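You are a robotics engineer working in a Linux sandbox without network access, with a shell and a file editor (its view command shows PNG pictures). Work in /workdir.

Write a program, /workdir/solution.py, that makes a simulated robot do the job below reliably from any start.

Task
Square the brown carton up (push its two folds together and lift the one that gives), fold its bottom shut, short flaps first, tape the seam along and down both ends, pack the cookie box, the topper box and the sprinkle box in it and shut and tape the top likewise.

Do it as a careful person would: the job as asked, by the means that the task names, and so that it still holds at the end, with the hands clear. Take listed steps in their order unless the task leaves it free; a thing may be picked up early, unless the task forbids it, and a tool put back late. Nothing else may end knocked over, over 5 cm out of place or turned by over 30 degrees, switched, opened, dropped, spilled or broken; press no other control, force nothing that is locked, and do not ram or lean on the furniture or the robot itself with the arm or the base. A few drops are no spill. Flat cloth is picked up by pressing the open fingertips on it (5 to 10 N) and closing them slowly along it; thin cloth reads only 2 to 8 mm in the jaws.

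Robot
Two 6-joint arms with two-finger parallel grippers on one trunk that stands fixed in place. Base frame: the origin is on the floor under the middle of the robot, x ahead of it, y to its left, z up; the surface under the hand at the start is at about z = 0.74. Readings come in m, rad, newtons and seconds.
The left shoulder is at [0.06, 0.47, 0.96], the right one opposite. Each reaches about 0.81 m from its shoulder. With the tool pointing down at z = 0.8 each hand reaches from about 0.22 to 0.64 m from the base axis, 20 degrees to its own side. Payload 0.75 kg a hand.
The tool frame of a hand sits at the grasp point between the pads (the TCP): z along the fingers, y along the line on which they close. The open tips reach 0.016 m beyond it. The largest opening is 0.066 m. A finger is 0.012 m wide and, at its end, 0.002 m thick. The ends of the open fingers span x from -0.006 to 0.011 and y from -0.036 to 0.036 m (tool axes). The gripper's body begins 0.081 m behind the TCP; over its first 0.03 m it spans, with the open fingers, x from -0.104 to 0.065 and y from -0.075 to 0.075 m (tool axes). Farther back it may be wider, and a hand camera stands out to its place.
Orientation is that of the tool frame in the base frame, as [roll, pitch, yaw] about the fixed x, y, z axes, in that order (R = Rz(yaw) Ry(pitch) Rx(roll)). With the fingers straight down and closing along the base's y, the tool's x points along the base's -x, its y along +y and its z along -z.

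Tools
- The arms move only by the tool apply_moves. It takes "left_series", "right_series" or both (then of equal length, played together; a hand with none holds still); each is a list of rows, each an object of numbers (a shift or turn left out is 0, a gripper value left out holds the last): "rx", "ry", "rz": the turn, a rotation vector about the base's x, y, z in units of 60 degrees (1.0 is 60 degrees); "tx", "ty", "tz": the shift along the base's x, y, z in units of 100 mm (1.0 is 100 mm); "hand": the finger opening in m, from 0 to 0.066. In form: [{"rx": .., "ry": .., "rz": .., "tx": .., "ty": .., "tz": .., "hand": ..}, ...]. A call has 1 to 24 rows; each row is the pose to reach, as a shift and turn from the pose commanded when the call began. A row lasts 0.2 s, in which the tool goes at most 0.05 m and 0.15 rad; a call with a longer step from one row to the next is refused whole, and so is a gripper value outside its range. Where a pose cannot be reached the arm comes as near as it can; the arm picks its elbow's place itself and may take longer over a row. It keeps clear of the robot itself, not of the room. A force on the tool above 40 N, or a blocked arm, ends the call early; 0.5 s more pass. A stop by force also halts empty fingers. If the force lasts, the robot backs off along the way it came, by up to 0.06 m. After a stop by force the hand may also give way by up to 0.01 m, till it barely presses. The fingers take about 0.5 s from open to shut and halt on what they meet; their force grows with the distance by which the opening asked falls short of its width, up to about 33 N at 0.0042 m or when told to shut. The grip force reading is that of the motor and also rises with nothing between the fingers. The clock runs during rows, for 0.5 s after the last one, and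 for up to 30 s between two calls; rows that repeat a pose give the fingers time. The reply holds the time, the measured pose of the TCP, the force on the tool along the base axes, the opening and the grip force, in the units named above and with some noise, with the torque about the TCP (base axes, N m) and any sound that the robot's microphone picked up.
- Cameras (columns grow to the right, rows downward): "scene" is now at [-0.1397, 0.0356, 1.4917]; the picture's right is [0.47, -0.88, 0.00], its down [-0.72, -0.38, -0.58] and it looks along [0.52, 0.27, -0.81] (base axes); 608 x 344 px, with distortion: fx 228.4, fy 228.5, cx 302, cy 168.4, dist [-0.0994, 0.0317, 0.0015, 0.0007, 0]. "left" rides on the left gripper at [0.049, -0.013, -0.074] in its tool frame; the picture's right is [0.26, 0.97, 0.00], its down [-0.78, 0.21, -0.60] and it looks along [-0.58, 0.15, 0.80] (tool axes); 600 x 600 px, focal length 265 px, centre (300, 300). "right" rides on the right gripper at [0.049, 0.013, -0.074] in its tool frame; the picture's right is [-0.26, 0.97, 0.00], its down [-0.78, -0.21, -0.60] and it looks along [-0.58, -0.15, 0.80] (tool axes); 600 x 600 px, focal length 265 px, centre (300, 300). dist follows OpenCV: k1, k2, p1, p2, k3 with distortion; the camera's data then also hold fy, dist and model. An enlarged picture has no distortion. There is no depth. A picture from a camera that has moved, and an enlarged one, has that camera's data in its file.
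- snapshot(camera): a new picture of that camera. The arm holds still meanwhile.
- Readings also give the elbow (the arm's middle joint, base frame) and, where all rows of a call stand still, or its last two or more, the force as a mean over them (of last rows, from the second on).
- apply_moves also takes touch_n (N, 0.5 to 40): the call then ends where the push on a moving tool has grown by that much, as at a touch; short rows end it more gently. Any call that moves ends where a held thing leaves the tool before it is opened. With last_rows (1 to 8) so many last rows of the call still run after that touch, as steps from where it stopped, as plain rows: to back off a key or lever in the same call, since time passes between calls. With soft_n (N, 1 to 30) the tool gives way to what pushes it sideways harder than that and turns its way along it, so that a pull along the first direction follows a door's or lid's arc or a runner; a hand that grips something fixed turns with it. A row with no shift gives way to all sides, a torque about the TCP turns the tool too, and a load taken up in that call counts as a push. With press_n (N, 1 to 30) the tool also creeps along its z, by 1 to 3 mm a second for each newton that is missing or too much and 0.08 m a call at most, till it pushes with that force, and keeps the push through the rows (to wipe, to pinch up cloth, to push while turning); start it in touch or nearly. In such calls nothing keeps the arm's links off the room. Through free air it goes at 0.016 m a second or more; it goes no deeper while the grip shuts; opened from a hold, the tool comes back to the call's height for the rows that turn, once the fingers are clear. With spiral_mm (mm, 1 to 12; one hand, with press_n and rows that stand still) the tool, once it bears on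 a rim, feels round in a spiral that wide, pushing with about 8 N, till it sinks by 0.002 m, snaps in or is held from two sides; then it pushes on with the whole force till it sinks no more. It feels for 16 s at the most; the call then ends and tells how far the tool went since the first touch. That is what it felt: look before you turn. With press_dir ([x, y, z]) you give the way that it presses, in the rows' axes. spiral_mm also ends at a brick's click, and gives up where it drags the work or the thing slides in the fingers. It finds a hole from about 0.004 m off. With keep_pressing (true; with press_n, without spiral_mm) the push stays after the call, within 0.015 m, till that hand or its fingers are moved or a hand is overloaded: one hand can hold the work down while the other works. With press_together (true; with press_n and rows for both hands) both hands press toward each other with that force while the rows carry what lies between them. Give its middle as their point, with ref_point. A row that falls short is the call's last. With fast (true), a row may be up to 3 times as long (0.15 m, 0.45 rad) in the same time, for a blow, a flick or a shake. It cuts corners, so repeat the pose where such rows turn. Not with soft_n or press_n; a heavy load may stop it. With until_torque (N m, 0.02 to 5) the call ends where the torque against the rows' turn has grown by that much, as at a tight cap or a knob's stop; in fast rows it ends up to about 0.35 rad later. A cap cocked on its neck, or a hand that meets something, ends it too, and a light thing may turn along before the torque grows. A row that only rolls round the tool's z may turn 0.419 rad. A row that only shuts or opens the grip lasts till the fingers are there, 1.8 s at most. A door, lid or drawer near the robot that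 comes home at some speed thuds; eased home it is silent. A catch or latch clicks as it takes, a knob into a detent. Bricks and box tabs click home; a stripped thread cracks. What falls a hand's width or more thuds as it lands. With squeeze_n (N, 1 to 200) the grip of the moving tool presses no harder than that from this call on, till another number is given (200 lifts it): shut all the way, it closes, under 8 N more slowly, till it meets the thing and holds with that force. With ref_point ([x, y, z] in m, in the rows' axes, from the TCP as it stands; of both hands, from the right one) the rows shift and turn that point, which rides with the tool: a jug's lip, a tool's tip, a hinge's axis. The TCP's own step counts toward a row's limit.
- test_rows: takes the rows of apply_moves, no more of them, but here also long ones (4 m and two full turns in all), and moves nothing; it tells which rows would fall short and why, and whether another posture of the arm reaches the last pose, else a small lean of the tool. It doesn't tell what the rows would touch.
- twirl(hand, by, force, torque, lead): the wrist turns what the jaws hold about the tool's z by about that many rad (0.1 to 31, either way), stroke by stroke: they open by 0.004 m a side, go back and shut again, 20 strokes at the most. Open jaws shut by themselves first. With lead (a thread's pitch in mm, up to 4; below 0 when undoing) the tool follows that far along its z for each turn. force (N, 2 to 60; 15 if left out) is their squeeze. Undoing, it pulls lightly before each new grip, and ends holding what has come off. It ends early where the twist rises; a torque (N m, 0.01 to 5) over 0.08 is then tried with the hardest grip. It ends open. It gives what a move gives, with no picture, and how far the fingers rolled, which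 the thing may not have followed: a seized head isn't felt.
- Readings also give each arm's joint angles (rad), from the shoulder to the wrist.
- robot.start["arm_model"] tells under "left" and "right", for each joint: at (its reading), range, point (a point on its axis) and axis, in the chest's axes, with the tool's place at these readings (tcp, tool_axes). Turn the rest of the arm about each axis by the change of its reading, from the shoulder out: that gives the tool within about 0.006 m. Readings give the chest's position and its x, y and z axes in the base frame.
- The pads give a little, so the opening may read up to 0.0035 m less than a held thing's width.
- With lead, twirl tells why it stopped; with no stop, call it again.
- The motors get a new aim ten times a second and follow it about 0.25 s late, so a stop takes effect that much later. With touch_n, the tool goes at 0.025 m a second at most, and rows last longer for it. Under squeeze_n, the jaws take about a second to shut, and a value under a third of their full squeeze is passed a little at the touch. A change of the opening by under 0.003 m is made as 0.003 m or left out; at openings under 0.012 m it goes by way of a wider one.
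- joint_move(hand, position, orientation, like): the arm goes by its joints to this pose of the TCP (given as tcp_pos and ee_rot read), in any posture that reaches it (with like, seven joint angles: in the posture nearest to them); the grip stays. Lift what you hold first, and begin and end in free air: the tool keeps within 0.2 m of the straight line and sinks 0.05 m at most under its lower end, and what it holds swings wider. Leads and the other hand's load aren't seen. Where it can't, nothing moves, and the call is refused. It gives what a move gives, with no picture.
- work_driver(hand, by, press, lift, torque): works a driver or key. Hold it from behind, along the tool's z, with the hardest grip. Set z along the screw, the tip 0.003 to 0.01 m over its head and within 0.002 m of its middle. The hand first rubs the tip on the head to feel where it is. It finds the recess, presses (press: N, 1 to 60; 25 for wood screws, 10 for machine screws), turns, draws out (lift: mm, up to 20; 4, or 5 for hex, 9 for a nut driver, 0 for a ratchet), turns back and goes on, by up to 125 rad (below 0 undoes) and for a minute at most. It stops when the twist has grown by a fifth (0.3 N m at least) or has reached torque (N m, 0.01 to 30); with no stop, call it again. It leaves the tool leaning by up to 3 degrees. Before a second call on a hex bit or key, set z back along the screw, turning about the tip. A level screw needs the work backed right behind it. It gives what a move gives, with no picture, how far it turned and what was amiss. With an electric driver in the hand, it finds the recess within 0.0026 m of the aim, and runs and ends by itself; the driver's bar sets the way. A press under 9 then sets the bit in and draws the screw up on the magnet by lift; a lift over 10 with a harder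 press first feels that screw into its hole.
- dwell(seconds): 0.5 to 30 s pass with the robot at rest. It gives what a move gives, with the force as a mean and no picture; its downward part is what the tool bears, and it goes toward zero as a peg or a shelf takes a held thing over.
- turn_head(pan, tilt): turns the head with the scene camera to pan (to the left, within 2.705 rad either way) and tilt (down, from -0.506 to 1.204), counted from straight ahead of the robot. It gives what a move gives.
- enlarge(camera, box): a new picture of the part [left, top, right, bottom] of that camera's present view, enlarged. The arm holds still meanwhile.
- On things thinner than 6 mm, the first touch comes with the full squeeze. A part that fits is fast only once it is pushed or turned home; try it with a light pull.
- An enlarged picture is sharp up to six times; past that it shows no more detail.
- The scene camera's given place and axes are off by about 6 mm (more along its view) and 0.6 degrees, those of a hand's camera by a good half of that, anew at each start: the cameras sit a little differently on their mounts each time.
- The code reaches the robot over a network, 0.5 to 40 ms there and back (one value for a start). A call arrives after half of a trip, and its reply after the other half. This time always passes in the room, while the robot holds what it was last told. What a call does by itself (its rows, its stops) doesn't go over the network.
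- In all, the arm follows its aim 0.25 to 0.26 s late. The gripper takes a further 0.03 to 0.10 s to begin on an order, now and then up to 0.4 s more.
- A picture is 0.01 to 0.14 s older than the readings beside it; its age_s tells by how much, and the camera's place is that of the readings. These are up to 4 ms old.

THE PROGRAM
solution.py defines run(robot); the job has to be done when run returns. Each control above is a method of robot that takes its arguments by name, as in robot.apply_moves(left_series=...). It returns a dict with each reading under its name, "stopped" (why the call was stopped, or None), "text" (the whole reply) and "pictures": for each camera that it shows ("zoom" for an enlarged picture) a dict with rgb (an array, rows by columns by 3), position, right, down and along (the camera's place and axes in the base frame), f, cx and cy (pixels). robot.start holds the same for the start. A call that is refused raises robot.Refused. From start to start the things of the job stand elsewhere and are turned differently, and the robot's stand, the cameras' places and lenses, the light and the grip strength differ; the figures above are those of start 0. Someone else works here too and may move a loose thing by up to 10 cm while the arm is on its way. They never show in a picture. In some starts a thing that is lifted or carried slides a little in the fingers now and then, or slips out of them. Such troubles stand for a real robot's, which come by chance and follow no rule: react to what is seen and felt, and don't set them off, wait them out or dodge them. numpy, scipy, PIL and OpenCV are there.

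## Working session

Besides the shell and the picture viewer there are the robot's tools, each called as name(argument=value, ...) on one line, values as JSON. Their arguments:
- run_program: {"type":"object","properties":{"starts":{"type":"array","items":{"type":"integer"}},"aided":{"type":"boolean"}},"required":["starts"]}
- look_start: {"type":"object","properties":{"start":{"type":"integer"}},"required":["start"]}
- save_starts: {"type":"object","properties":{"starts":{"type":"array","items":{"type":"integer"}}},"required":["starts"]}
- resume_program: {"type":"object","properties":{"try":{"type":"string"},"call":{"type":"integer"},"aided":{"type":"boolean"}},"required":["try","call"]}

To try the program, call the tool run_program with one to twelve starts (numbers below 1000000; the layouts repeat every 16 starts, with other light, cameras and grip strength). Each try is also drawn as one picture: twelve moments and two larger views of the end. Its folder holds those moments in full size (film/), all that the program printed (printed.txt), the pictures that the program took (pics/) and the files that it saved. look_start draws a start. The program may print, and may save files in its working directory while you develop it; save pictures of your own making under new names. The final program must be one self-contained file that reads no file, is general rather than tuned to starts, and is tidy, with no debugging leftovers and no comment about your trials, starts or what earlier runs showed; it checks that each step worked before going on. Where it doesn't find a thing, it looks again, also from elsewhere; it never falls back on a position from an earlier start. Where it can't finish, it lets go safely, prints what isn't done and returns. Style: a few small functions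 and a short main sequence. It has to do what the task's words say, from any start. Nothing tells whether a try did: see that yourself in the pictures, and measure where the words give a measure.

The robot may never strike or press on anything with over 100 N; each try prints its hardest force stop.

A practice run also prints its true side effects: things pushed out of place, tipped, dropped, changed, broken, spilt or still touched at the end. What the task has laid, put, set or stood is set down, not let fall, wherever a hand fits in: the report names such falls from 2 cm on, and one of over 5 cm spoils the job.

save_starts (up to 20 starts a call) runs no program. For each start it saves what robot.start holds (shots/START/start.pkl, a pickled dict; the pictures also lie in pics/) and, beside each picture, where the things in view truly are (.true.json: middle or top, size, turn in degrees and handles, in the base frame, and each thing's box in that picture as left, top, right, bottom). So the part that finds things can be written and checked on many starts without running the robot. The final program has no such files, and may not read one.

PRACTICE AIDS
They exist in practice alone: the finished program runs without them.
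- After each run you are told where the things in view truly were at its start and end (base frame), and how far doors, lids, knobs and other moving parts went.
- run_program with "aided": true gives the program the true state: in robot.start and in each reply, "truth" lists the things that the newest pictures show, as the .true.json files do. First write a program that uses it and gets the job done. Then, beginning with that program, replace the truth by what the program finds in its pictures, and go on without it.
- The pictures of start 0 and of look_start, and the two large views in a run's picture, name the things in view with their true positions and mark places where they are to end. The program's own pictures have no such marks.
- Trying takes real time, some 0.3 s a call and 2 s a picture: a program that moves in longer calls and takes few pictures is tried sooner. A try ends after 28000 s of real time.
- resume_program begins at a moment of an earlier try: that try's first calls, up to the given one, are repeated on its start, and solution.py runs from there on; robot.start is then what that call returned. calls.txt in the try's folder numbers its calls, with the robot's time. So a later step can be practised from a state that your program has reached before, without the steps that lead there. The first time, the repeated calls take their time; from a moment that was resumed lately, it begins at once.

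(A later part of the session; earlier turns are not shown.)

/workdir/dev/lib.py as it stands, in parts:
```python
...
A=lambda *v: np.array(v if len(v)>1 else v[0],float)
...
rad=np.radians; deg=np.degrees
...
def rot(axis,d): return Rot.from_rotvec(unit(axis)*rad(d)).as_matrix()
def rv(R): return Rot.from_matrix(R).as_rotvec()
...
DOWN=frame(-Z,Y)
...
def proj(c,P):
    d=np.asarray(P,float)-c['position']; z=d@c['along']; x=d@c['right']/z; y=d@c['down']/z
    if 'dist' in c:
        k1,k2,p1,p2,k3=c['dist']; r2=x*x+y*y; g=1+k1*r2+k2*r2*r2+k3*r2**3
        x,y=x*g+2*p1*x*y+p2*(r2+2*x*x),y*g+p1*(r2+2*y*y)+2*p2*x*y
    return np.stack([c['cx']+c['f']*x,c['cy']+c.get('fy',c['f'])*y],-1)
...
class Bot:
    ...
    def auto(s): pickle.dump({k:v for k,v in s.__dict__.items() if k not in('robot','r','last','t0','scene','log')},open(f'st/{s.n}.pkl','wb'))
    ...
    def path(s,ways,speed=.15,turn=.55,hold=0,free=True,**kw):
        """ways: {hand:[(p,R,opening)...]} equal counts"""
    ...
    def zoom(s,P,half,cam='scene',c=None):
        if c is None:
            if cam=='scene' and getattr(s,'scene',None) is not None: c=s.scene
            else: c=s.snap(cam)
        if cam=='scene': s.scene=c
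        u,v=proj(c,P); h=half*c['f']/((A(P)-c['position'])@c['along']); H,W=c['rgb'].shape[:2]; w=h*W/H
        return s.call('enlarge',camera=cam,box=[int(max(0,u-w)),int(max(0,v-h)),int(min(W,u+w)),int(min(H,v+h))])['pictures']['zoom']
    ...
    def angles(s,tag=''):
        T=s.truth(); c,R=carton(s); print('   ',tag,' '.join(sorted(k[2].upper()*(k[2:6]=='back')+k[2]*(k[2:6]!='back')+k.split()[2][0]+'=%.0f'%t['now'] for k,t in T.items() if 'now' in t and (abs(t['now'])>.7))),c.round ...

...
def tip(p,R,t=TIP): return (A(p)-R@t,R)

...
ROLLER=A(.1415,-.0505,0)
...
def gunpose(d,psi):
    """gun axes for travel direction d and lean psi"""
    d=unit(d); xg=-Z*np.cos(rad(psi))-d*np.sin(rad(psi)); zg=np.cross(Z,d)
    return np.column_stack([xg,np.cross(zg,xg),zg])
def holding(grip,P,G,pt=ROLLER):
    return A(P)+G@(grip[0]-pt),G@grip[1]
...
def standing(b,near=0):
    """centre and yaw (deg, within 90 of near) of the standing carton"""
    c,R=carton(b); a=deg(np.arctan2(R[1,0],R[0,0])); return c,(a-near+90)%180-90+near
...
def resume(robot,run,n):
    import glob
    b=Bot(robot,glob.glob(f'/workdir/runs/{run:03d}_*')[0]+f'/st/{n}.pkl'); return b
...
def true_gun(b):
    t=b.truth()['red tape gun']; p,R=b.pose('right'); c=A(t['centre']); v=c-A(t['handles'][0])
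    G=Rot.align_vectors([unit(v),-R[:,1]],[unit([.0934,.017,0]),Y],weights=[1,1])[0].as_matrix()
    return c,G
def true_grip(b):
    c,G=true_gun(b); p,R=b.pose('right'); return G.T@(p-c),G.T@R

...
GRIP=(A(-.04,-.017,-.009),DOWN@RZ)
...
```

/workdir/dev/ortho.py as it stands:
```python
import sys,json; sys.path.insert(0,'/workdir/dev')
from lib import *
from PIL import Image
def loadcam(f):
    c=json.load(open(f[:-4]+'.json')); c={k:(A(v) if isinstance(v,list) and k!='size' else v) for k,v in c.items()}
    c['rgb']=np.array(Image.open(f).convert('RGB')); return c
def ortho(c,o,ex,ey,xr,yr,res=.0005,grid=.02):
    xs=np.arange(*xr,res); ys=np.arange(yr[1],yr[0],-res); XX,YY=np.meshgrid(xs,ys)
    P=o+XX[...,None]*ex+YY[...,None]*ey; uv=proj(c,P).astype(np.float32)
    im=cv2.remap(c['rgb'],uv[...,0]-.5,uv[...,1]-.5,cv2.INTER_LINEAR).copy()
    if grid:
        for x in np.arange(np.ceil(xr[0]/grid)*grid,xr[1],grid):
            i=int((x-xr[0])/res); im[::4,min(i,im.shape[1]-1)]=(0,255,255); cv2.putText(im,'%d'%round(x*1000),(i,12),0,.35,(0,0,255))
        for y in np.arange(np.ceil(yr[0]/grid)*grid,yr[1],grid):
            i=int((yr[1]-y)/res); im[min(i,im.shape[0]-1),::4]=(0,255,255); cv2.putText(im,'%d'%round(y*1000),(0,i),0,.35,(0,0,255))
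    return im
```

resume_program(try="032_start11", call=107, aided=true)

```text
start 11: the program ran to its end; ended at 136 s after 17 calls; force stops 0; side effects: order carton front bottom is still touched; tape gun is still touched; picture: runs/033_start11/film.png
truly, at the start (base frame, m): cookie box middle [0.619, 0.215, 0.759], turned -132.0 degrees; brown carton inside top [0.381, 0.14, 0.818], turned -90.0 degrees; topper box middle [0.625, 0.426, 0.757], turned 88.0 degrees; sprinkle box middle [0.505, -0.179, 0.758], turned 169.0 degrees; brown carton back bottom flap middle [0.337, -0.01, 0.751], turned to 0.0 degrees (shut 90.0, open 0.0); brown carton back wall middle [0.423, -0.01, 0.751], turned to 178.0 degrees (shut 90.0, open 0.0); brown carton front bottom flap middle [0.337, 0.14, 0.742], turned to 0.0 degrees (shut 90.0, open 0.0); brown carton left bottom flap middle [0.341, 0.175, 0.748], turned to 0.0 degrees (shut 90.0, open 0.0); brown carton back top flap middle [0.509, -0.01, 0.751], turned to 0.0 degrees (shut 90.0, open 0.0); brown carton left wall middle [0.423, 0.175, 0.748], turned to 2.0 degrees (shut 90.0, open 0.0); brown carton front top flap middle [0.509, 0.14, 0.742], turned to 0.0 degrees (shut 90.0, open 0.0); brown carton left top flap middle [0.505, 0.175, 0.748], turned to 0.0 degrees (shut 90.0, open 0.0); red tape gun middle [0.452, -0.321, 0.769], turned 10.0 degrees
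truly, at the end (base frame, m): brown carton middle [0.39, -0.079, 0.864], turned -13.0 degrees; cookie box middle [0.619, 0.215, 0.759], turned -132.0 degrees; brown carton inside top [0.408, -0.004, 0.906], turned -13.0 degrees; topper box middle [0.625, 0.426, 0.757], turned 88.0 degrees; sprinkle box middle [0.505, -0.179, 0.758], turned 169.0 degrees; brown carton left bottom flap middle [0.336, 0.013, 0.908], turned to 90.0 degrees (shut 90.0, open 0.0); red tape gun middle [0.507, -0.028, 1.061], turned 171.0 degrees; brown carton left wall middle [0.299, 0.022, 0.864], turned to 89.8 degrees (shut 90.0, open 0.0); brown carton front bottom flap middle [0.399, -0.042, 0.912], turned to 90.3 degrees (shut 90.0, open 0.0); brown carton back bottom flap middle [0.417, 0.033, 0.912], turned to 90.3 degrees (shut 90.0, open 0.0); brown carton back wall middle [0.426, 0.07, 0.864], turned to 90.2 degrees (shut 90.0, open 0.0); brown carton left top flap middle [0.299, 0.022, 0.781], turned to 0.0 degrees (shut 90.0, open 0.0); brown carton right bottom flap middle [0.48, -0.021, 0.908], turned to 90.0 degrees (shut 90.0, open 0.0); brown carton front top flap middle [0.39, -0.079, 0.778], turned to 0.8 degrees (shut 90.0, open 0.0); brown carton back top flap middle [0.426, 0.07, 0.778], turned to 0.8 degrees (shut 90.0, open 0.0); brown carton right wall middle [0.517, -0.03, 0.864], turned to 89.8 degrees (shut 90.0, open 0.0)
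truly, parts that move: brown carton back bottom flap turns from 90 (shut) to 0 (open) degrees: 0 at the start, 0 to 90.3 on the way, 90.3 at the end; brown carton back wall turns from 90 (shut) to 0 (open) degrees: 178 at the start, 90.1 to 178 on the way, 90.2 at the end; brown carton front bottom flap turns from 90 (shut) to 0 (open) degrees: 0 at the start, 0 to 90.3 on the way, 90.3 at the end; brown carton left bottom flap turns from 90 (shut) to 0 (open) degrees: 0 at the start, 0 to 90 on the way, 90 at the end; brown carton back top flap turns from 90 (shut) to 0 (open) degrees: 0 at the start, 0 to 0.8 on the way, 0.8 at the end; brown carton left wall turns from 90 (shut) to 0 (open) degrees: 2 at the start, 2 to 89.8 on the way, 89.8 at the end; brown carton front top flap turns from 90 (shut) to 0 (open) degrees: 0 at the start, 0 to 1 on the way, 0.8 at the end; brown carton left top flap turns from 90 (shut) to 0 (open) degrees: 0 at the start, 0 to 0 on the way, 0 at the end
[-0.0346 -0.0316 -0.005 ] [ 0.0023 -2.008   0.1331]
109 before roller s,l,z [-134.6   -4.4   -6.5] beta 1 Tq -0.02 0.0219 [8.5, 4.6, -6.1] None
110 on wall roller s,l,z [-127.1   -2.4   -8.6] beta 2 Tq -0.22 0.0219 [8.8, 3.3, -6.2] None
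111 up 2 roller s,l,z [-126.9    3.2    8.5] beta 2 Tq -0.17 0.0219 [2.1, -0.6, -8.5] None
112 up 3 roller s,l,z [-125.9    3.5   17.4] beta 2 Tq -0.26 0.0219 [2.5, -0.4, -8.6] None
113 up 4 roller s,l,z [-126.2    3.4   27.8] beta 2 Tq -0.37 0.0219 [3.5, 1.0, -8.5] None
114 up 4 roller s,l,z [-126.6    4.7   36.5] beta 2 Tq -0.44 0.0219 [3.3, -0.5, -7.6] None
115 up 4 roller s,l,z [-123.8    8.8   51.2] beta 3 Tq -0.25 0.0219 [1.9, -0.4, -7.4] None
116 corner roller s,l,z [-99.2   3.6  62.4] beta 2 Tq 0.10 0.0219 [9.3, 4.2, -3.5] None
118 top 2 roller s,l,z [-88.1   1.5  62.6] beta 2 Tq 0.17 0.0219 [8.0, 3.3, -1.9] None
   !! 119 {'heard': 'rip'}
119 top 4 roller s,l,z [-72.5   1.9  61.6] beta 2 Tq 0.26 0.0219 [7.0, 3.4, -1.2] rip
120 top 6 roller s,l,z [-58.6   0.8  61.5] beta 2 Tq 0.29 0.0219 [6.9, 3.9, 1.6] None
   !! 121 {'heard': 'rip'}
121 top 8 roller s,l,z [-38.3  -1.3  60.9] beta 2 Tq 0.37 0.0219 [6.4, 3.9, 2.1] rip
```

```bash
cd /workdir; N=3 dev/m 3 0.8 'zoom|left'
```

```text
(no output)
```

View /workdir/v/a.png

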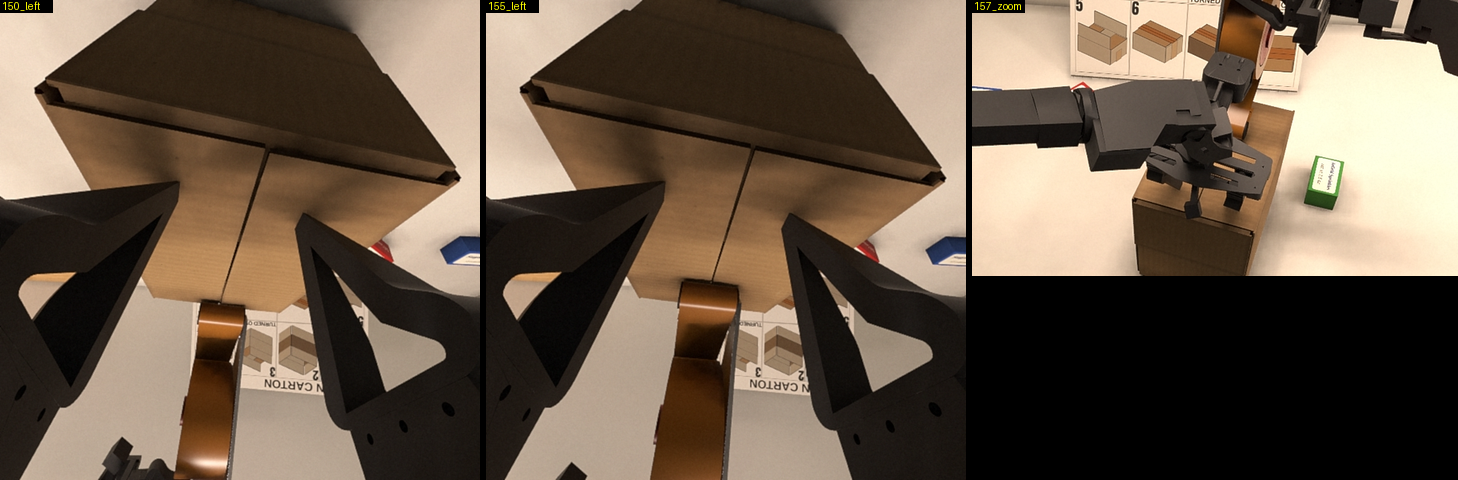

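```bash
cd /workdir; cat > solution.py <<'E'
import sys; sys.path.insert(0,'/workdir/dev')
from lib import *
def run(robot):
    b=resume(robot,33,121); b.n=124; h='right'
    c,a=standing(b); Q=rot(Z,a); d=-Q@X; l=Q@Y
    def look(tag,cam=False):
        b.auto(); cg,G=true_gun(b); r=cg+G@ROLLER-standing(b)[0]; g=true_grip(b)
        print(b.n,tag,'roller s,l,z',np.round(A(r@d,r@l,r[2])*1000,1),'beta %.0f'%-deg(rv(g[1]@GRIP[1].T))[1],'Tq %.2f'%(A(b.r['right_wrist_torque'])@l),b.r['right_grip_width'],b.r['right_ft_force'])
        if cam: b.zoom(c+.05*Z,.16); b.angles()
    P=lambda s,z,psi,F=(0,0,0): holding(g,c+d*s+Z*z,gunpose(d,psi))+(None,A(F)+2.5*Z)
    g=true_grip(b)
    b.path({h:[P(0,.062,-5,d*1-Z*8)]},speed=.04,free=False); look('mid')
    p,R=b.cmd['left']; b.path({'left':[(p,R,None,0*Z),(p+.03*Z,R),(p+A(-.02,.16,.05),R,0)]}); look('let go',1)
    side=lambda up,F=0: tip(c+d*-.01+l*.055+Z*(.05+up),Q@rot(X,-45)@DOWN)+(0,-Z*F)
    b.path({'left':[side(.03),side(0),side(0,12)]},free=False,speed=.1); look('side hold',1)
    b.path({h:[P(.1,.062,35,d*1-Z*8)]},speed=.04,free=False); look('near',1)
    b.path({h:[P(.112,.062,55,-Z*6)]},speed=.04,free=False); look('edge')
    b.path({h:[P(.1133+.012*np.sin(rad(k)),.05+.012*np.cos(rad(k)),55+k/9,-5*(d*np.sin(rad(k))+Z*np.cos(rad(k)))) for k in(30,60,90)]},speed=.02,free=False); look('round',1)
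    for z in(.03,.01,-.005): b.path({h:[P(.1253,z,65,-d*5)]},speed=.03,free=False); look('down',z<0)
E
```

```text
(no output)
```

resume_program(try="033_start11", call=124, aided=true)

```text
start 11: the program ran to its end; ended at 161 s after 16 calls; force stops 0; side effects: order carton back bottom is still touched; tape gun is still touched; picture: runs/034_start11/film.png
truly, at the start (base frame, m): cookie box middle [0.619, 0.215, 0.759], turned -132.0 degrees; brown carton inside top [0.381, 0.14, 0.818], turned -90.0 degrees; topper box middle [0.625, 0.426, 0.757], turned 88.0 degrees; sprinkle box middle [0.505, -0.179, 0.758], turned 169.0 degrees; brown carton back bottom flap middle [0.337, -0.01, 0.751], turned to 0.0 degrees (shut 90.0, open 0.0); brown carton back wall middle [0.423, -0.01, 0.751], turned to 178.0 degrees (shut 90.0, open 0.0); brown carton front bottom flap middle [0.337, 0.14, 0.742], turned to 0.0 degrees (shut 90.0, open 0.0); brown carton left bottom flap middle [0.341, 0.175, 0.748], turned to 0.0 degrees (shut 90.0, open 0.0); brown carton back top flap middle [0.509, -0.01, 0.751], turned to 0.0 degrees (shut 90.0, open 0.0); brown carton left wall middle [0.423, 0.175, 0.748], turned to 2.0 degrees (shut 90.0, open 0.0); brown carton front top flap middle [0.509, 0.14, 0.742], turned to 0.0 degrees (shut 90.0, open 0.0); brown carton left top flap middle [0.505, 0.175, 0.748], turned to 0.0 degrees (shut 90.0, open 0.0); red tape gun middle [0.452, -0.321, 0.769], turned 10.0 degrees
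truly, at the end (base frame, m): brown carton middle [0.39, -0.078, 0.864], turned -13.0 degrees; cookie box middle [0.619, 0.215, 0.759], turned -132.0 degrees; brown carton inside top [0.408, -0.004, 0.906], turned -13.0 degrees; topper box middle [0.625, 0.426, 0.757], turned 88.0 degrees; sprinkle box middle [0.505, -0.179, 0.758], turned 169.0 degrees; brown carton back bottom flap middle [0.417, 0.034, 0.912], turned to 90.3 degrees (shut 90.0, open 0.0); brown carton back wall middle [0.426, 0.071, 0.864], turned to 90.2 degrees (shut 90.0, open 0.0); red tape gun middle [0.195, 0.055, 0.989], turned -7.0 degrees; brown carton right bottom flap middle [0.48, -0.021, 0.908], turned to 90.0 degrees (shut 90.0, open 0.0); brown carton front bottom flap middle [0.399, -0.041, 0.912], turned to 90.3 degrees (shut 90.0, open 0.0); brown carton left bottom flap middle [0.336, 0.013, 0.908], turned to 90.0 degrees (shut 90.0, open 0.0); brown carton right wall middle [0.517, -0.03, 0.864], turned to 89.8 degrees (shut 90.0, open 0.0); brown carton left wall middle [0.299, 0.022, 0.864], turned to 89.8 degrees (shut 90.0, open 0.0); brown carton left top flap middle [0.299, 0.022, 0.781], turned to 0.0 degrees (shut 90.0, open 0.0); brown carton front top flap middle [0.39, -0.078, 0.778], turned to 0.3 degrees (shut 90.0, open 0.0); carton leaflet middle [0.827, 0.065, 0.873], turned -90.0 degrees
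truly, parts that move: brown carton back bottom flap turns from 90 (shut) to 0 (open) degrees: 0 at the start, 0 to 90.3 on the way, 90.3 at the end; brown carton back wall turns from 90 (shut) to 0 (open) degrees: 178 at the start, 90.2 to 178 on the way, 90.2 at the end; brown carton front bottom flap turns from 90 (shut) to 0 (open) degrees: 0 at the start, 0 to 90.3 on the way, 90.3 at the end; brown carton left bottom flap turns from 90 (shut) to 0 (open) degrees: 0 at the start, 0 to 90 on the way, 90 at the end; brown carton back top flap turns from 90 (shut) to 0 (open) degrees: 0 at the start, 0 to 1.2 on the way, 1.2 at the end; brown carton left wall turns from 90 (shut) to 0 (open) degrees: 2 at the start, 2 to 89.8 on the way, 89.8 at the end; brown carton front top flap turns from 90 (shut) to 0 (open) degrees: 0 at the start, 0 to 0.8 on the way, 0.3 at the end; brown carton left top flap turns from 90 (shut) to 0 (open) degrees: 0 at the start, 0 to 0 on the way, 0 at the end
   !! 125 {'heard': 'rip'}
125 mid roller s,l,z [ 2.2 -4.2 60.8] beta 2 Tq 0.29 0.0219 [6.3, 2.7, 1.2]
126 let go roller s,l,z [ 2.6 -2.2 60.9] beta 2 Tq 0.30 0.0219 [4.9, 1.9, -0.6]
     Bb=90 Bt=1 Bw=90 fb=90 lb=90 lw=90 rb=90 rw=90 [ 0.408 -0.004  0.864] yaw 167 w [-0.  0. -1.]
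129 side hold roller s,l,z [ 3.5 -2.5 60.9] beta 2 Tq 0.29 0.0219 [4.2, 3.1, 1.1]
     Bb=90 Bt=1 Bw=90 fb=90 lb=90 lw=90 rb=90 rw=90 [ 0.408 -0.004  0.864] yaw 167 w [-0.  0. -1.]
   !! 131 {'heard': 'rip, rip, rip'}
   !! 132 {'heard': 'rip'}
132 near roller s,l,z [96.9  1.2 61.1] beta 2 Tq -0.71 0.0219 [3.1, 2.2, 4.8]
     Bb=90 Bt=1 Bw=90 fb=90 lb=90 lw=90 rb=90 rw=90 [ 0.408 -0.004  0.864] yaw 167 w [-0.  0. -1.]
134 edge roller s,l,z [103.8   0.4  60.5] beta 2 Tq -0.80 0.0223 [2.5, 0.3, 5.5]
135 round roller s,l,z [105.    4.2  58.5] beta 3 Tq -0.83 0.0223 [1.1, 0.5, 4.3]
     Bb=90 Bw=90 fb=90 lb=90 lw=90 rb=90 rw=90 [ 0.408 -0.004  0.864] yaw 167 w [-0. -0. -1.]
137 down roller s,l,z [100.4  13.2  53.2] beta 6 Tq -1.37 0.0239 [-1.6, 0.3, 6.8]
   !! 138 {'heard': 'rip'}
138 down roller s,l,z [97.  23.7 48.7] beta 8 Tq -2.00 0.0253 [-0.9, -0.5, 10.3]
139 down roller s,l,z [95.6 31.4 45.5] beta 10 Tq -2.35 0.0262 [-0.8, -0.3, 12.8]
     Bb=90 Bw=90 fb=90 lb=90 lw=90 rb=90 rw=90 [ 0.408 -0.004  0.864] yaw 167 w [-0. -0. -1.]
```

```bash
cd /workdir; N=5 dev/m 3 0.8 'zoom'
```

```text
(no output)
```

View /workdir/v/a.png

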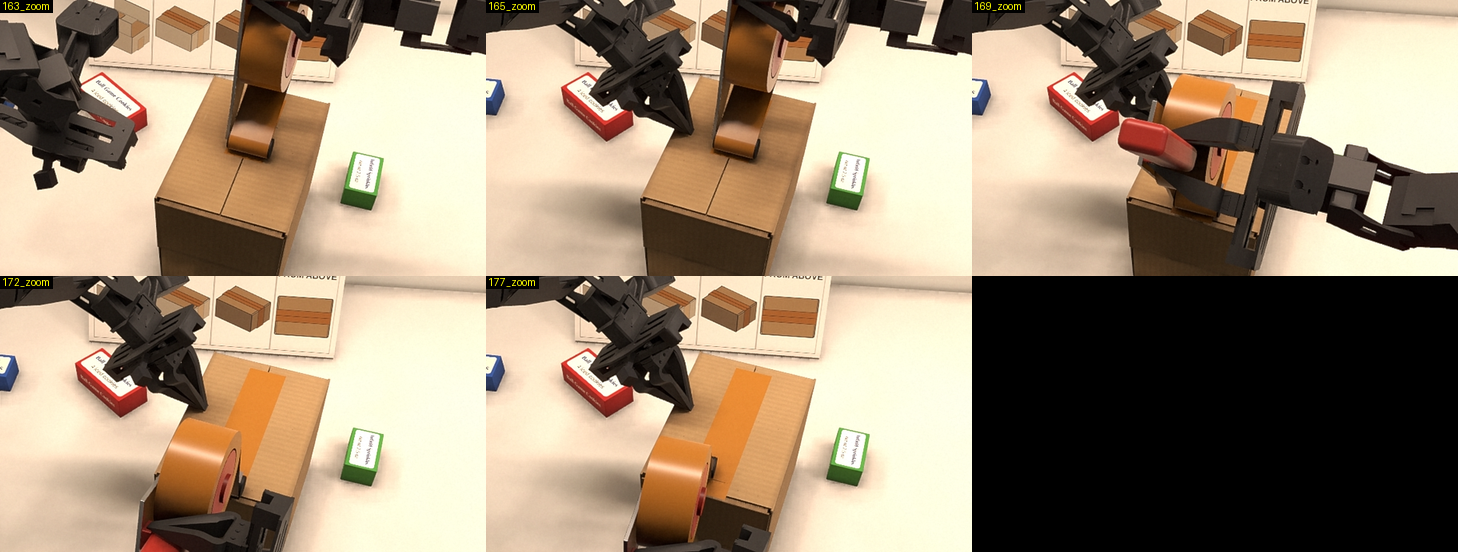

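```bash
cd /workdir
cat > solution.py <<'E'
import sys; sys.path.insert(0,'/workdir/dev')
from lib import *
def run(robot):
    b=resume(robot,34,132); b.n=133; h='right'
    c,a=standing(b); Q=rot(Z,a); d=-Q@X; l=Q@Y
    def look(tag,cam=False):
        b.auto(); cg,G=true_gun(b); r=cg+G@ROLLER-standing(b)[0]; g=true_grip(b)
        print(b.n,tag,'roller s,l,z',np.round(A(r@d,r@l,r[2])*1000,1),'beta %.0f'%-deg(rv(g[1]@GRIP[1].T))[1],'Tq %.2f'%(A(b.r['right_wrist_torque'])@l),b.r['right_grip_width'],b.r['right_ft_force'])
        if cam: b.zoom(c+.05*Z,.16)
    P=lambda s,z,psi,F=(0,0,0): holding(g,c+d*s+Z*z,gunpose(d,psi))+(None,A(F)+2.5*Z)
    g=true_grip(b)
    b.path({h:[P(.115,.062,40,d*1-Z*5)]},speed=.04,free=False); look('edge')
    b.path({h:[P(.135,.062,40,-Z*2)]},speed=.03,free=False); look('over')
    b.path({h:[P(.135,.055,62),P(.135,.045,62)]},speed=.03,free=False); look('turned')
    b.path({h:[P(.1253,.045,62,-d*2)]},speed=.03,free=False); look('wall')
    for z,F in((.035,3),(.025,4),(.015,5),(.005,6),(-.005,6)): b.path({h:[P(.1253,z,62,-d*F)]},speed=.03,free=False); look('down %d'%F)
    b.path({h:[P(.15,-.005,62)]},speed=.03,free=False); look('off',1)
    b.path({h:[P(.16,.1,20)]},speed=.05,free=False); look('away',1)
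    b.path({h:[P(0,.1,-5),P(-.11,.08,-5)]},free=True); look('far',1)
    b.path({h:[P(-.11,.062,-5,-Z*7)]},speed=.03,free=False); look('down')
    b.path({h:[P(-.07,.062,-5,-Z*7)]},speed=.03,free=False); look('rolled')
    b.path({h:[P(-.07,.08,-5),P(.03,.1,-5)]},free=False); look('up',1)
E
```

```text
(no output)
```

resume_program(try="034_start11", call=133, aided=true)

```text
start 11: the program ran to its end; ended at 177 s after 20 calls; force stops 0; side effects: order carton back bottom is still touched; tape gun is still touched; picture: runs/035_start11/film.png
truly, at the start (base frame, m): cookie box middle [0.619, 0.215, 0.759], turned -132.0 degrees; brown carton inside top [0.381, 0.14, 0.818], turned -90.0 degrees; topper box middle [0.625, 0.426, 0.757], turned 88.0 degrees; sprinkle box middle [0.505, -0.179, 0.758], turned 169.0 degrees; brown carton back bottom flap middle [0.337, -0.01, 0.751], turned to 0.0 degrees (shut 90.0, open 0.0); brown carton back wall middle [0.423, -0.01, 0.751], turned to 178.0 degrees (shut 90.0, open 0.0); brown carton front bottom flap middle [0.337, 0.14, 0.742], turned to 0.0 degrees (shut 90.0, open 0.0); brown carton left bottom flap middle [0.341, 0.175, 0.748], turned to 0.0 degrees (shut 90.0, open 0.0); brown carton back top flap middle [0.509, -0.01, 0.751], turned to 0.0 degrees (shut 90.0, open 0.0); brown carton left wall middle [0.423, 0.175, 0.748], turned to 2.0 degrees (shut 90.0, open 0.0); brown carton front top flap middle [0.509, 0.14, 0.742], turned to 0.0 degrees (shut 90.0, open 0.0); brown carton left top flap middle [0.505, 0.175, 0.748], turned to 0.0 degrees (shut 90.0, open 0.0); red tape gun middle [0.452, -0.321, 0.769], turned 10.0 degrees
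truly, at the end (base frame, m): brown carton middle [0.39, -0.079, 0.864], turned -13.0 degrees; cookie box middle [0.619, 0.215, 0.759], turned -132.0 degrees; brown carton inside top [0.408, -0.004, 0.906], turned -13.0 degrees; topper box middle [0.625, 0.426, 0.757], turned 88.0 degrees; sprinkle box middle [0.505, -0.179, 0.758], turned 169.0 degrees; brown carton back bottom flap middle [0.417, 0.034, 0.912], turned to 90.3 degrees (shut 90.0, open 0.0); red tape gun middle [0.449, -0.011, 1.105], turned 162.0 degrees; brown carton back wall middle [0.426, 0.071, 0.864], turned to 90.2 degrees (shut 90.0, open 0.0); brown carton right bottom flap middle [0.48, -0.021, 0.908], turned to 90.0 degrees (shut 90.0, open 0.0); brown carton front bottom flap middle [0.399, -0.041, 0.912], turned to 90.1 degrees (shut 90.0, open 0.0); brown carton left bottom flap middle [0.336, 0.013, 0.908], turned to 90.0 degrees (shut 90.0, open 0.0); brown carton right wall middle [0.517, -0.03, 0.864], turned to 89.8 degrees (shut 90.0, open 0.0); brown carton back top flap middle [0.426, 0.07, 0.778], turned to 1.2 degrees (shut 90.0, open 0.0); brown carton left wall middle [0.299, 0.022, 0.864], turned to 89.8 degrees (shut 90.0, open 0.0); brown carton left top flap middle [0.299, 0.022, 0.781], turned to 0.0 degrees (shut 90.0, open 0.0); brown carton front top flap middle [0.39, -0.078, 0.778], turned to 0.4 degrees (shut 90.0, open 0.0)
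truly, parts that move: brown carton back bottom flap turns from 90 (shut) to 0 (open) degrees: 0 at the start, 0 to 90.3 on the way, 90.3 at the end; brown carton back wall turns from 90 (shut) to 0 (open) degrees: 178 at the start, 90.2 to 178 on the way, 90.2 at the end; brown carton front bottom flap turns from 90 (shut) to 0 (open) degrees: 0 at the start, 0 to 90.3 on the way, 90.1 at the end; brown carton left bottom flap turns from 90 (shut) to 0 (open) degrees: 0 at the start, 0 to 90 on the way, 90 at the end; brown carton back top flap turns from 90 (shut) to 0 (open) degrees: 0 at the start, 0 to 1.2 on the way, 1.2 at the end; brown carton left wall turns from 90 (shut) to 0 (open) degrees: 2 at the start, 2 to 89.8 on the way, 89.8 at the end; brown carton front top flap turns from 90 (shut) to 0 (open) degrees: 0 at the start, 0 to 0.8 on the way, 0.4 at the end; brown carton left top flap turns from 90 (shut) to 0 (open) degrees: 0 at the start, 0 to 0 on the way, 0 at the end
134 edge roller s,l,z [121.3  -5.3  56.9] beta 2 Tq 0.27 0.0219 [1.3, 3.2, -4.6]
135 over roller s,l,z [138.4  -2.1  56.8] beta 3 Tq 0.20 0.0219 [1.2, 4.9, -4.6]
136 turned roller s,l,z [142.9   4.2  42.1] beta 3 Tq 0.25 0.0219 [0.1, -0.3, -1.3]
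137 wall roller s,l,z [125.    0.5  39.3] beta 3 Tq 0.20 0.0219 [0.2, 5.7, -6.5]
138 down 3 roller s,l,z [125.1   2.6  30.3] beta 4 Tq 0.27 0.0219 [-0.9, 0.4, -2.1]
139 down 4 roller s,l,z [125.1   0.   21.2] beta 3 Tq 0.38 0.0219 [-1.7, 0.8, -1.0]
140 down 5 roller s,l,z [123.5   0.9  10.9] beta 3 Tq 0.47 0.0219 [-2.8, 1.3, -0.9]
141 down 6 roller s,l,z [124.1   1.1  -0.4] beta 4 Tq 0.48 0.0219 [-2.5, 1.9, -1.4]
142 down 6 roller s,l,z [123.5   1.1  -9.9] beta 4 Tq 0.57 0.0219 [-3.6, 1.9, -1.0]
143 off roller s,l,z [157.8  10.3  -1.2] beta 3 Tq 0.29 0.0219 [1.1, -5.4, -2.6]
146 away roller s,l,z [159.4   2.  111.9] beta 1 Tq 0.18 0.0219 [1.0, 1.1, -6.6]
   !! 148 {'heard': 'snap'}
148 far roller s,l,z [-124.1    6.4  100. ] beta 3 Tq 0.02 0.0219 [-7.6, -4.0, -6.3]
   !! 150 {'heard': 'rip'}
150 down roller s,l,z [-120.4   -5.8   54.3] beta 3 Tq -0.02 0.0219 [2.8, 0.7, 1.2]
   !! 151 {'heard': 'rip'}
151 rolled roller s,l,z [-77.6  -0.7  61.2] beta 3 Tq 0.19 0.0219 [7.1, 3.7, 0.8]
   !! 152 {'heard': 'snap'}
152 up roller s,l,z [ 21.5   2.6 104.7] beta 3 Tq 0.13 0.0219 [6.1, 5.3, -3.0]
```

```bash
cd /workdir; N=4 dev/m 2 1.1 'zoom'
```

```text
(no output)
```

View /workdir/v/a.png

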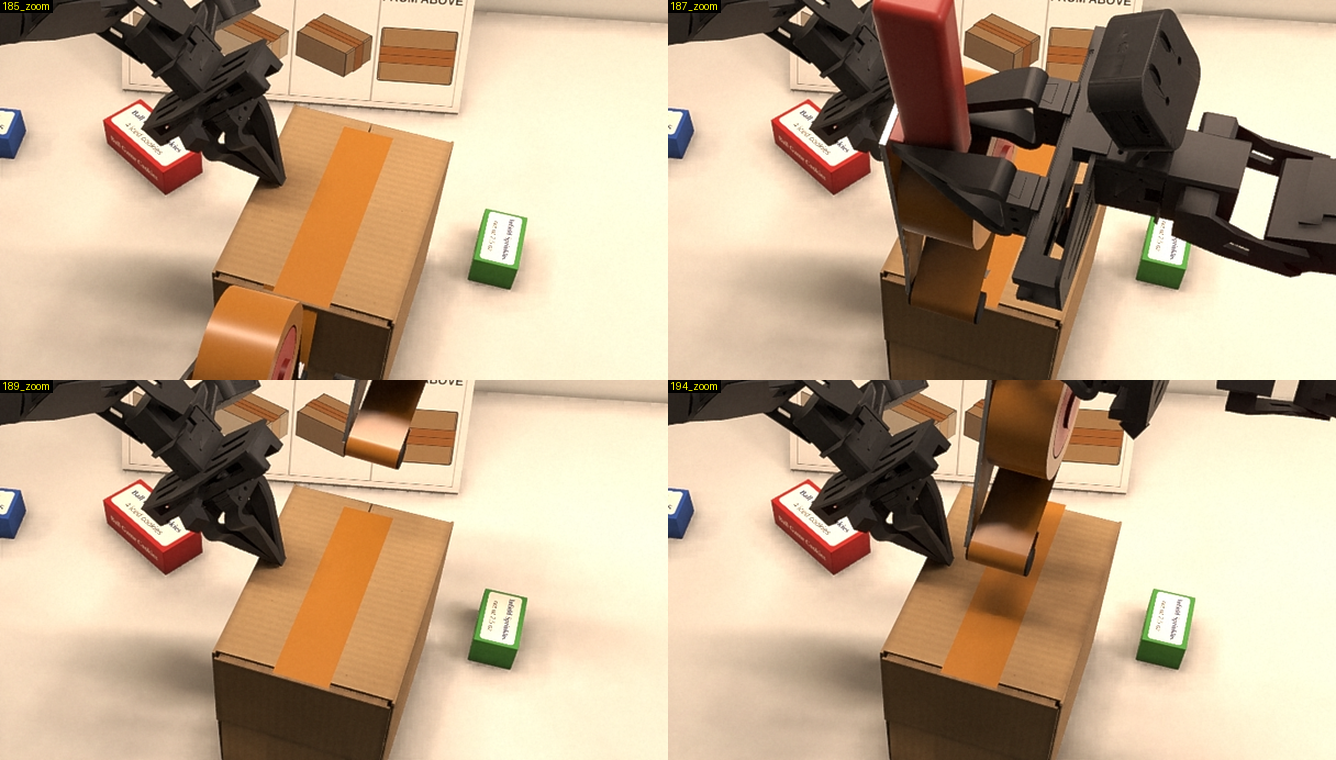

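```bash
cd /workdir
python - <<'E'
s=open('solution.py').read()
s=s.replace("resume(robot,34,132); b.n=133","resume(robot,35,137)")
s=s[:s.index("    b.path({h:[P(.115")]
s+='''    for z,F in((.04,6),(.033,7),(.026,8),(.019,9),(.012,10),(.005,11),(-.005,12)): b.path({h:[P(.1253,z,62,-d*F)]},speed=.03,free=False); look('down %d'%F)
    for psi in(50,40,30,20): b.path({h:[P(.1253+.031*max(0,np.sin(rad(psi+26)+np.pi/2)-.2),-.005,psi,-d*6)]},speed=.03,free=False); look('tilt %d'%psi)
    b.path({h:[P(.17,-.005,20)]},speed=.03,free=False); look('off')
    b.path({h:[P(.17,.1,0)]},speed=.05,free=False); look('away')
    b.path({h:[P(0,.1,-5)]},free=True); look('far',1)
'''
open('solution.py','w').write(s)
E
```

```text
(no output)
```

resume_program(try="035_start11", call=137, aided=true)

```text
start 11: the program ran to its end; ended at 178 s after 16 calls; force stops 0; side effects: order carton back bottom is still touched; tape gun is still touched; picture: runs/036_start11/film.png
truly, at the start (base frame, m): cookie box middle [0.619, 0.215, 0.759], turned -132.0 degrees; brown carton inside top [0.381, 0.14, 0.818], turned -90.0 degrees; topper box middle [0.625, 0.426, 0.757], turned 88.0 degrees; sprinkle box middle [0.505, -0.179, 0.758], turned 169.0 degrees; brown carton back bottom flap middle [0.337, -0.01, 0.751], turned to 0.0 degrees (shut 90.0, open 0.0); brown carton back wall middle [0.423, -0.01, 0.751], turned to 178.0 degrees (shut 90.0, open 0.0); brown carton front bottom flap middle [0.337, 0.14, 0.742], turned to 0.0 degrees (shut 90.0, open 0.0); brown carton left bottom flap middle [0.341, 0.175, 0.748], turned to 0.0 degrees (shut 90.0, open 0.0); brown carton back top flap middle [0.509, -0.01, 0.751], turned to 0.0 degrees (shut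 90.0, open 0.0); brown carton left wall middle [0.423, 0.175, 0.748], turned to 2.0 degrees (shut 90.0, open 0.0); brown carton front top flap middle [0.509, 0.14, 0.742], turned to 0.0 degrees (shut 90.0, open 0.0); brown carton left top flap middle [0.505, 0.175, 0.748], turned to 0.0 degrees (shut 90.0, open 0.0); red tape gun middle [0.452, -0.321, 0.769], turned 10.0 degrees
truly, at the end (base frame, m): brown carton middle [0.39, -0.079, 0.864], turned -13.0 degrees; cookie box middle [0.619, 0.215, 0.759], turned -132.0 degrees; brown carton inside top [0.408, -0.004, 0.906], turned -13.0 degrees; topper box middle [0.625, 0.426, 0.757], turned 88.0 degrees; sprinkle box middle [0.505, -0.179, 0.758], turned 169.0 degrees; brown carton back bottom flap middle [0.417, 0.034, 0.912], turned to 90.3 degrees (shut 90.0, open 0.0); brown carton back wall middle [0.426, 0.071, 0.864], turned to 90.2 degrees (shut 90.0, open 0.0); red tape gun middle [0.489, -0.021, 1.117], turned 129.0 degrees; brown carton right bottom flap middle [0.48, -0.021, 0.908], turned to 90.0 degrees (shut 90.0, open 0.0); brown carton front bottom flap middle [0.399, -0.041, 0.912], turned to 90.2 degrees (shut 90.0, open 0.0); brown carton left bottom flap middle [0.337, 0.013, 0.908], turned to 90.0 degrees (shut 90.0, open 0.0); brown carton back top flap middle [0.426, 0.07, 0.778], turned to 1.2 degrees (shut 90.0, open 0.0); brown carton left wall middle [0.299, 0.022, 0.864], turned to 89.8 degrees (shut 90.0, open 0.0); brown carton left top flap middle [0.299, 0.022, 0.781], turned to 0.0 degrees (shut 90.0, open 0.0); brown carton front top flap middle [0.39, -0.078, 0.778], turned to 0.4 degrees (shut 90.0, open 0.0); carton leaflet middle [0.827, 0.065, 0.873], turned -90.0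 degrees
truly, parts that move: brown carton back bottom flap turns from 90 (shut) to 0 (open) degrees: 0 at the start, 0 to 90.3 on the way, 90.3 at the end; brown carton back wall turns from 90 (shut) to 0 (open) degrees: 178 at the start, 90.2 to 178 on the way, 90.2 at the end; brown carton front bottom flap turns from 90 (shut) to 0 (open) degrees: 0 at the start, 0 to 90.3 on the way, 90.2 at the end; brown carton left bottom flap turns from 90 (shut) to 0 (open) degrees: 0 at the start, 0 to 90 on the way, 90 at the end; brown carton back top flap turns from 90 (shut) to 0 (open) degrees: 0 at the start, 0 to 1.2 on the way, 1.2 at the end; brown carton left wall turns from 90 (shut) to 0 (open) degrees: 2 at the start, 2 to 89.8 on the way, 89.8 at the end; brown carton front top flap turns from 90 (shut) to 0 (open) degrees: 0 at the start, 0 to 0.5 on the way, 0.4 at the end; brown carton left top flap turns from 90 (shut) to 0 (open) degrees: 0 at the start, 0 to 0 on the way, 0 at the end
   !! 138 {'heard': 'rip'}
138 down 6 roller s,l,z [123.9  -2.7  35.2] beta 3 Tq 0.76 0.0219 [-2.7, 3.1, -7.9]
139 down 7 roller s,l,z [123.8  -1.9  32.5] beta 3 Tq 0.78 0.0219 [-4.7, 1.9, -1.2]
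   !! 140 {'heard': 'rip'}
140 down 8 roller s,l,z [123.3  -3.1  24. ] beta 3 Tq 0.72 0.0219 [-5.3, 2.0, -1.7]
141 down 9 roller s,l,z [122.2  -5.   16.3] beta 2 Tq 0.78 0.0223 [-6.1, 1.7, -0.6]
   !! 142 {'heard': 'rip'}
142 down 10 roller s,l,z [120.9  -2.7   6.9] beta 3 Tq 0.82 0.0223 [-6.7, 2.3, 0.0]
143 down 11 roller s,l,z [119.4  -4.6  -2.3] beta 3 Tq 0.76 0.0228 [-5.8, 2.5, -0.7]
144 down 12 roller s,l,z [117.5  -6.7 -17.8] beta 3 Tq 0.81 0.0232 [-5.4, 1.9, -0.7]
145 tilt 50 roller s,l,z [117.9  -8.6 -13.5] beta 2 Tq 0.20 0.0232 [-1.7, 0.6, -8.4]
146 tilt 40 roller s,l,z [121.   -1.2  -2.6] beta 2 Tq 0.20 0.0232 [-0.5, 0.3, -9.3]
147 tilt 30 roller s,l,z [127.5  -0.1   1.5] beta 2 Tq 0.19 0.0232 [-1.2, 1.1, -8.2]
148 tilt 20 roller s,l,z [132.9   0.2   6.2] beta 2 Tq 0.29 0.0232 [-1.9, 1.4, -7.4]
149 off roller s,l,z [171.9  -3.2  -5.1] beta 3 Tq 0.16 0.023 [2.2, 6.0, -6.3]
   !! 150 {'heard': 'snap'}
150 away roller s,l,z [156.5  14.3 111.5] beta 6 Tq 0.06 0.0219 [0.4, 1.1, -7.4]
151 far roller s,l,z [-19.8  14.8 117.2] beta 8 Tq 0.01 0.0219 [-6.6, -3.0, -5.2]
```

```bash
cd /workdir; N=1 dev/m 1 1.1 'zoom'
```

```text
(no output)
```

View /workdir/v/a.png

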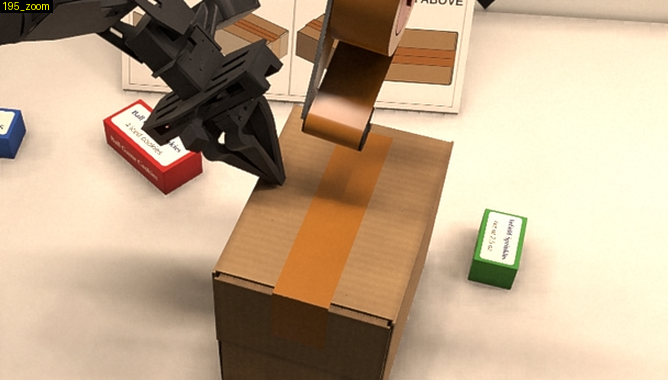

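```bash
cd /workdir
python - <<'E'
s=open('solution.py').read()
s=s[:s.index("    for z,F in((.04,6)")]
s+='''    tq=lambda:round(A(b.r['right_wrist_torque'])@l,2)
    b.path({h:[P(.135,.03,62)]},speed=.03,free=False,hold=3); print('free',tq())
    b.path({h:[P(.131,.03,62)]},speed=.03,free=False,hold=3); print('free',tq())
    for F in np.arange(0,9,.5):
        b.path({h:[P(.1253,.03-F*.001,62,-d*F)]},speed=.03,free=False,hold=3); print(F,tq(),b.r.get('heard'),end='; ')
        if b.r.get('heard'): break
    print()
    b.path({h:[P(.14,.01,62)]},speed=.03,free=False,hold=3); print('free',tq())
    b.path({h:[P(.14,.01,35)]},speed=.03,free=False,hold=3)
    for s in(.135,.13,.125,.12): b.path({h:[P(s,.01,35,-d*3)]},speed=.03,free=False,hold=1); look('blade')
'''
open('solution.py','w').write(s)
E
python - <<'E'
import sys,json,glob; sys.path.insert(0,'/workdir/dev')
from lib import *
from ortho import loadcam
f=sorted(glob.glob('runs/036_start11/pics/*zoom.png'))[-1]; cam=loadcam(f); im=cv2.imread(f)
c=A(.408,-.004,.864); Q=rot(Z,-13); d=-Q@X; l=Q@Y
S=6; zz,ll=np.mgrid[.06:-.06:-.001/S*2,.09:-.09:-.001/S*2]
P=c+d*.1133+ll[...,None]*l+zz[...,None]*Z; uv=proj(cam,P).astype(np.float32)
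o=cv2.remap(im,uv[...,0],uv[...,1],cv2.INTER_CUBIC); o=np.clip(o*2.,0,255).astype(np.uint8)
for z in range(0,120,10): cv2.line(o,(0,z*3),(12,z*3),(255,255,0))
cv2.imwrite('v/a.png',o)
E
```

```text
(no output)
```

View /workdir/v/a.png

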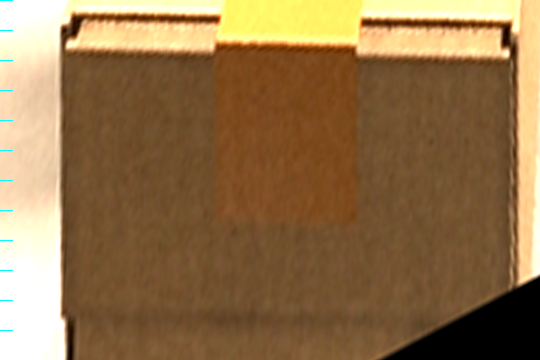

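resume_program(try="035_start11", call=137, aided=true)

```text
start 11: the program ran to its end; ended at 187 s after 20 calls; force stops 0; side effects: order carton back bottom is still touched; tape gun is still touched; picture: runs/037_start11/film.png
truly, at the start (base frame, m): cookie box middle [0.619, 0.215, 0.759], turned -132.0 degrees; brown carton inside top [0.381, 0.14, 0.818], turned -90.0 degrees; topper box middle [0.625, 0.426, 0.757], turned 88.0 degrees; sprinkle box middle [0.505, -0.179, 0.758], turned 169.0 degrees; brown carton back bottom flap middle [0.337, -0.01, 0.751], turned to 0.0 degrees (shut 90.0, open 0.0); brown carton back wall middle [0.423, -0.01, 0.751], turned to 178.0 degrees (shut 90.0, open 0.0); brown carton front bottom flap middle [0.337, 0.14, 0.742], turned to 0.0 degrees (shut 90.0, open 0.0); brown carton left bottom flap middle [0.341, 0.175, 0.748], turned to 0.0 degrees (shut 90.0, open 0.0); brown carton back top flap middle [0.509, -0.01, 0.751], turned to 0.0 degrees (shut 90.0, open 0.0); brown carton left wall middle [0.423, 0.175, 0.748], turned to 2.0 degrees (shut 90.0, open 0.0); brown carton front top flap middle [0.509, 0.14, 0.742], turned to 0.0 degrees (shut 90.0, open 0.0); brown carton left top flap middle [0.505, 0.175, 0.748], turned to 0.0 degrees (shut 90.0, open 0.0); red tape gun middle [0.452, -0.321, 0.769], turned 10.0 degrees
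truly, at the end (base frame, m): brown carton middle [0.39, -0.079, 0.864], turned -13.0 degrees; cookie box middle [0.619, 0.215, 0.759], turned -132.0 degrees; brown carton inside top [0.408, -0.004, 0.906], turned -13.0 degrees; topper box middle [0.625, 0.426, 0.757], turned 88.0 degrees; sprinkle box middle [0.505, -0.179, 0.758], turned 169.0 degrees; brown carton back bottom flap middle [0.417, 0.034, 0.912], turned to 90.3 degrees (shut 90.0, open 0.0); red tape gun middle [0.252, 0.037, 1.032], turned -15.0 degrees; brown carton back wall middle [0.426, 0.071, 0.864], turned to 90.2 degrees (shut 90.0, open 0.0); brown carton front bottom flap middle [0.399, -0.041, 0.912], turned to 90.0 degrees (shut 90.0, open 0.0); brown carton back top flap middle [0.426, 0.07, 0.778], turned to 1.2 degrees (shut 90.0, open 0.0); brown carton left wall middle [0.299, 0.022, 0.864], turned to 89.8 degrees (shut 90.0, open 0.0); brown carton left top flap middle [0.299, 0.022, 0.782], turned to 0.0 degrees (shut 90.0, open 0.0); carton leaflet middle [0.827, 0.065, 0.873], turned -90.0 degrees
truly, parts that move: brown carton back bottom flap turns from 90 (shut) to 0 (open) degrees: 0 at the start, 0 to 90.3 on the way, 90.3 at the end; brown carton back wall turns from 90 (shut) to 0 (open) degrees: 178 at the start, 90.2 to 178 on the way, 90.2 at the end; brown carton front bottom flap turns from 90 (shut) to 0 (open) degrees: 0 at the start, 0 to 90.3 on the way, 90 at the end; brown carton left bottom flap turns from 90 (shut) to 0 (open) degrees: 0 at the start, 0 to 90 on the way, 90 at the end; brown carton back top flap turns from 90 (shut) to 0 (open) degrees: 0 at the start, 0 to 1.2 on the way, 1.2 at the end; brown carton left wall turns from 90 (shut) to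 0 (open) degrees: 2 at the start, 2 to 89.8 on the way, 89.8 at the end; brown carton front top flap turns from 90 (shut) to 0 (open) degrees: 0 at the start, 0 to 0.5 on the way, 0.4 at the end; brown carton left top flap turns from 90 (shut) to 0 (open) degrees: 0 at the start, 0 to 0 on the way, 0 at the end
free 0.31
free 0.25
0.0 0.23 None; 0.5 0.26 None; 1.0 0.26 None; 1.5 0.33 None; 2.0 0.41 None; 2.5 0.36 None; 3.0 0.37 None; 3.5 0.48 None; 4.0 0.48 None; 4.5 0.56 None; 5.0 0.6 None;    !! 151 {'heard': 'rip'}
5.5 0.76 rip; 
free 0.3
   !! 154 {'heard': 'snap'}
154 blade roller s,l,z [127.4   1.4  21.3] beta 2 Tq 0.24 0.0219 [-1.3, 1.5, -8.5]
155 blade roller s,l,z [128.2   1.1  20.9] beta 2 Tq 0.56 0.0219 [-2.2, 0.4, -7.6]
156 blade roller s,l,z [127.2   3.7  20.9] beta 2 Tq 0.52 0.0219 [-3.0, 0.6, -6.5]
157 blade roller s,l,z [127.    2.1  21.7] beta 2 Tq 0.78 0.0219 [-5.4, -1.4, -5.2]
```

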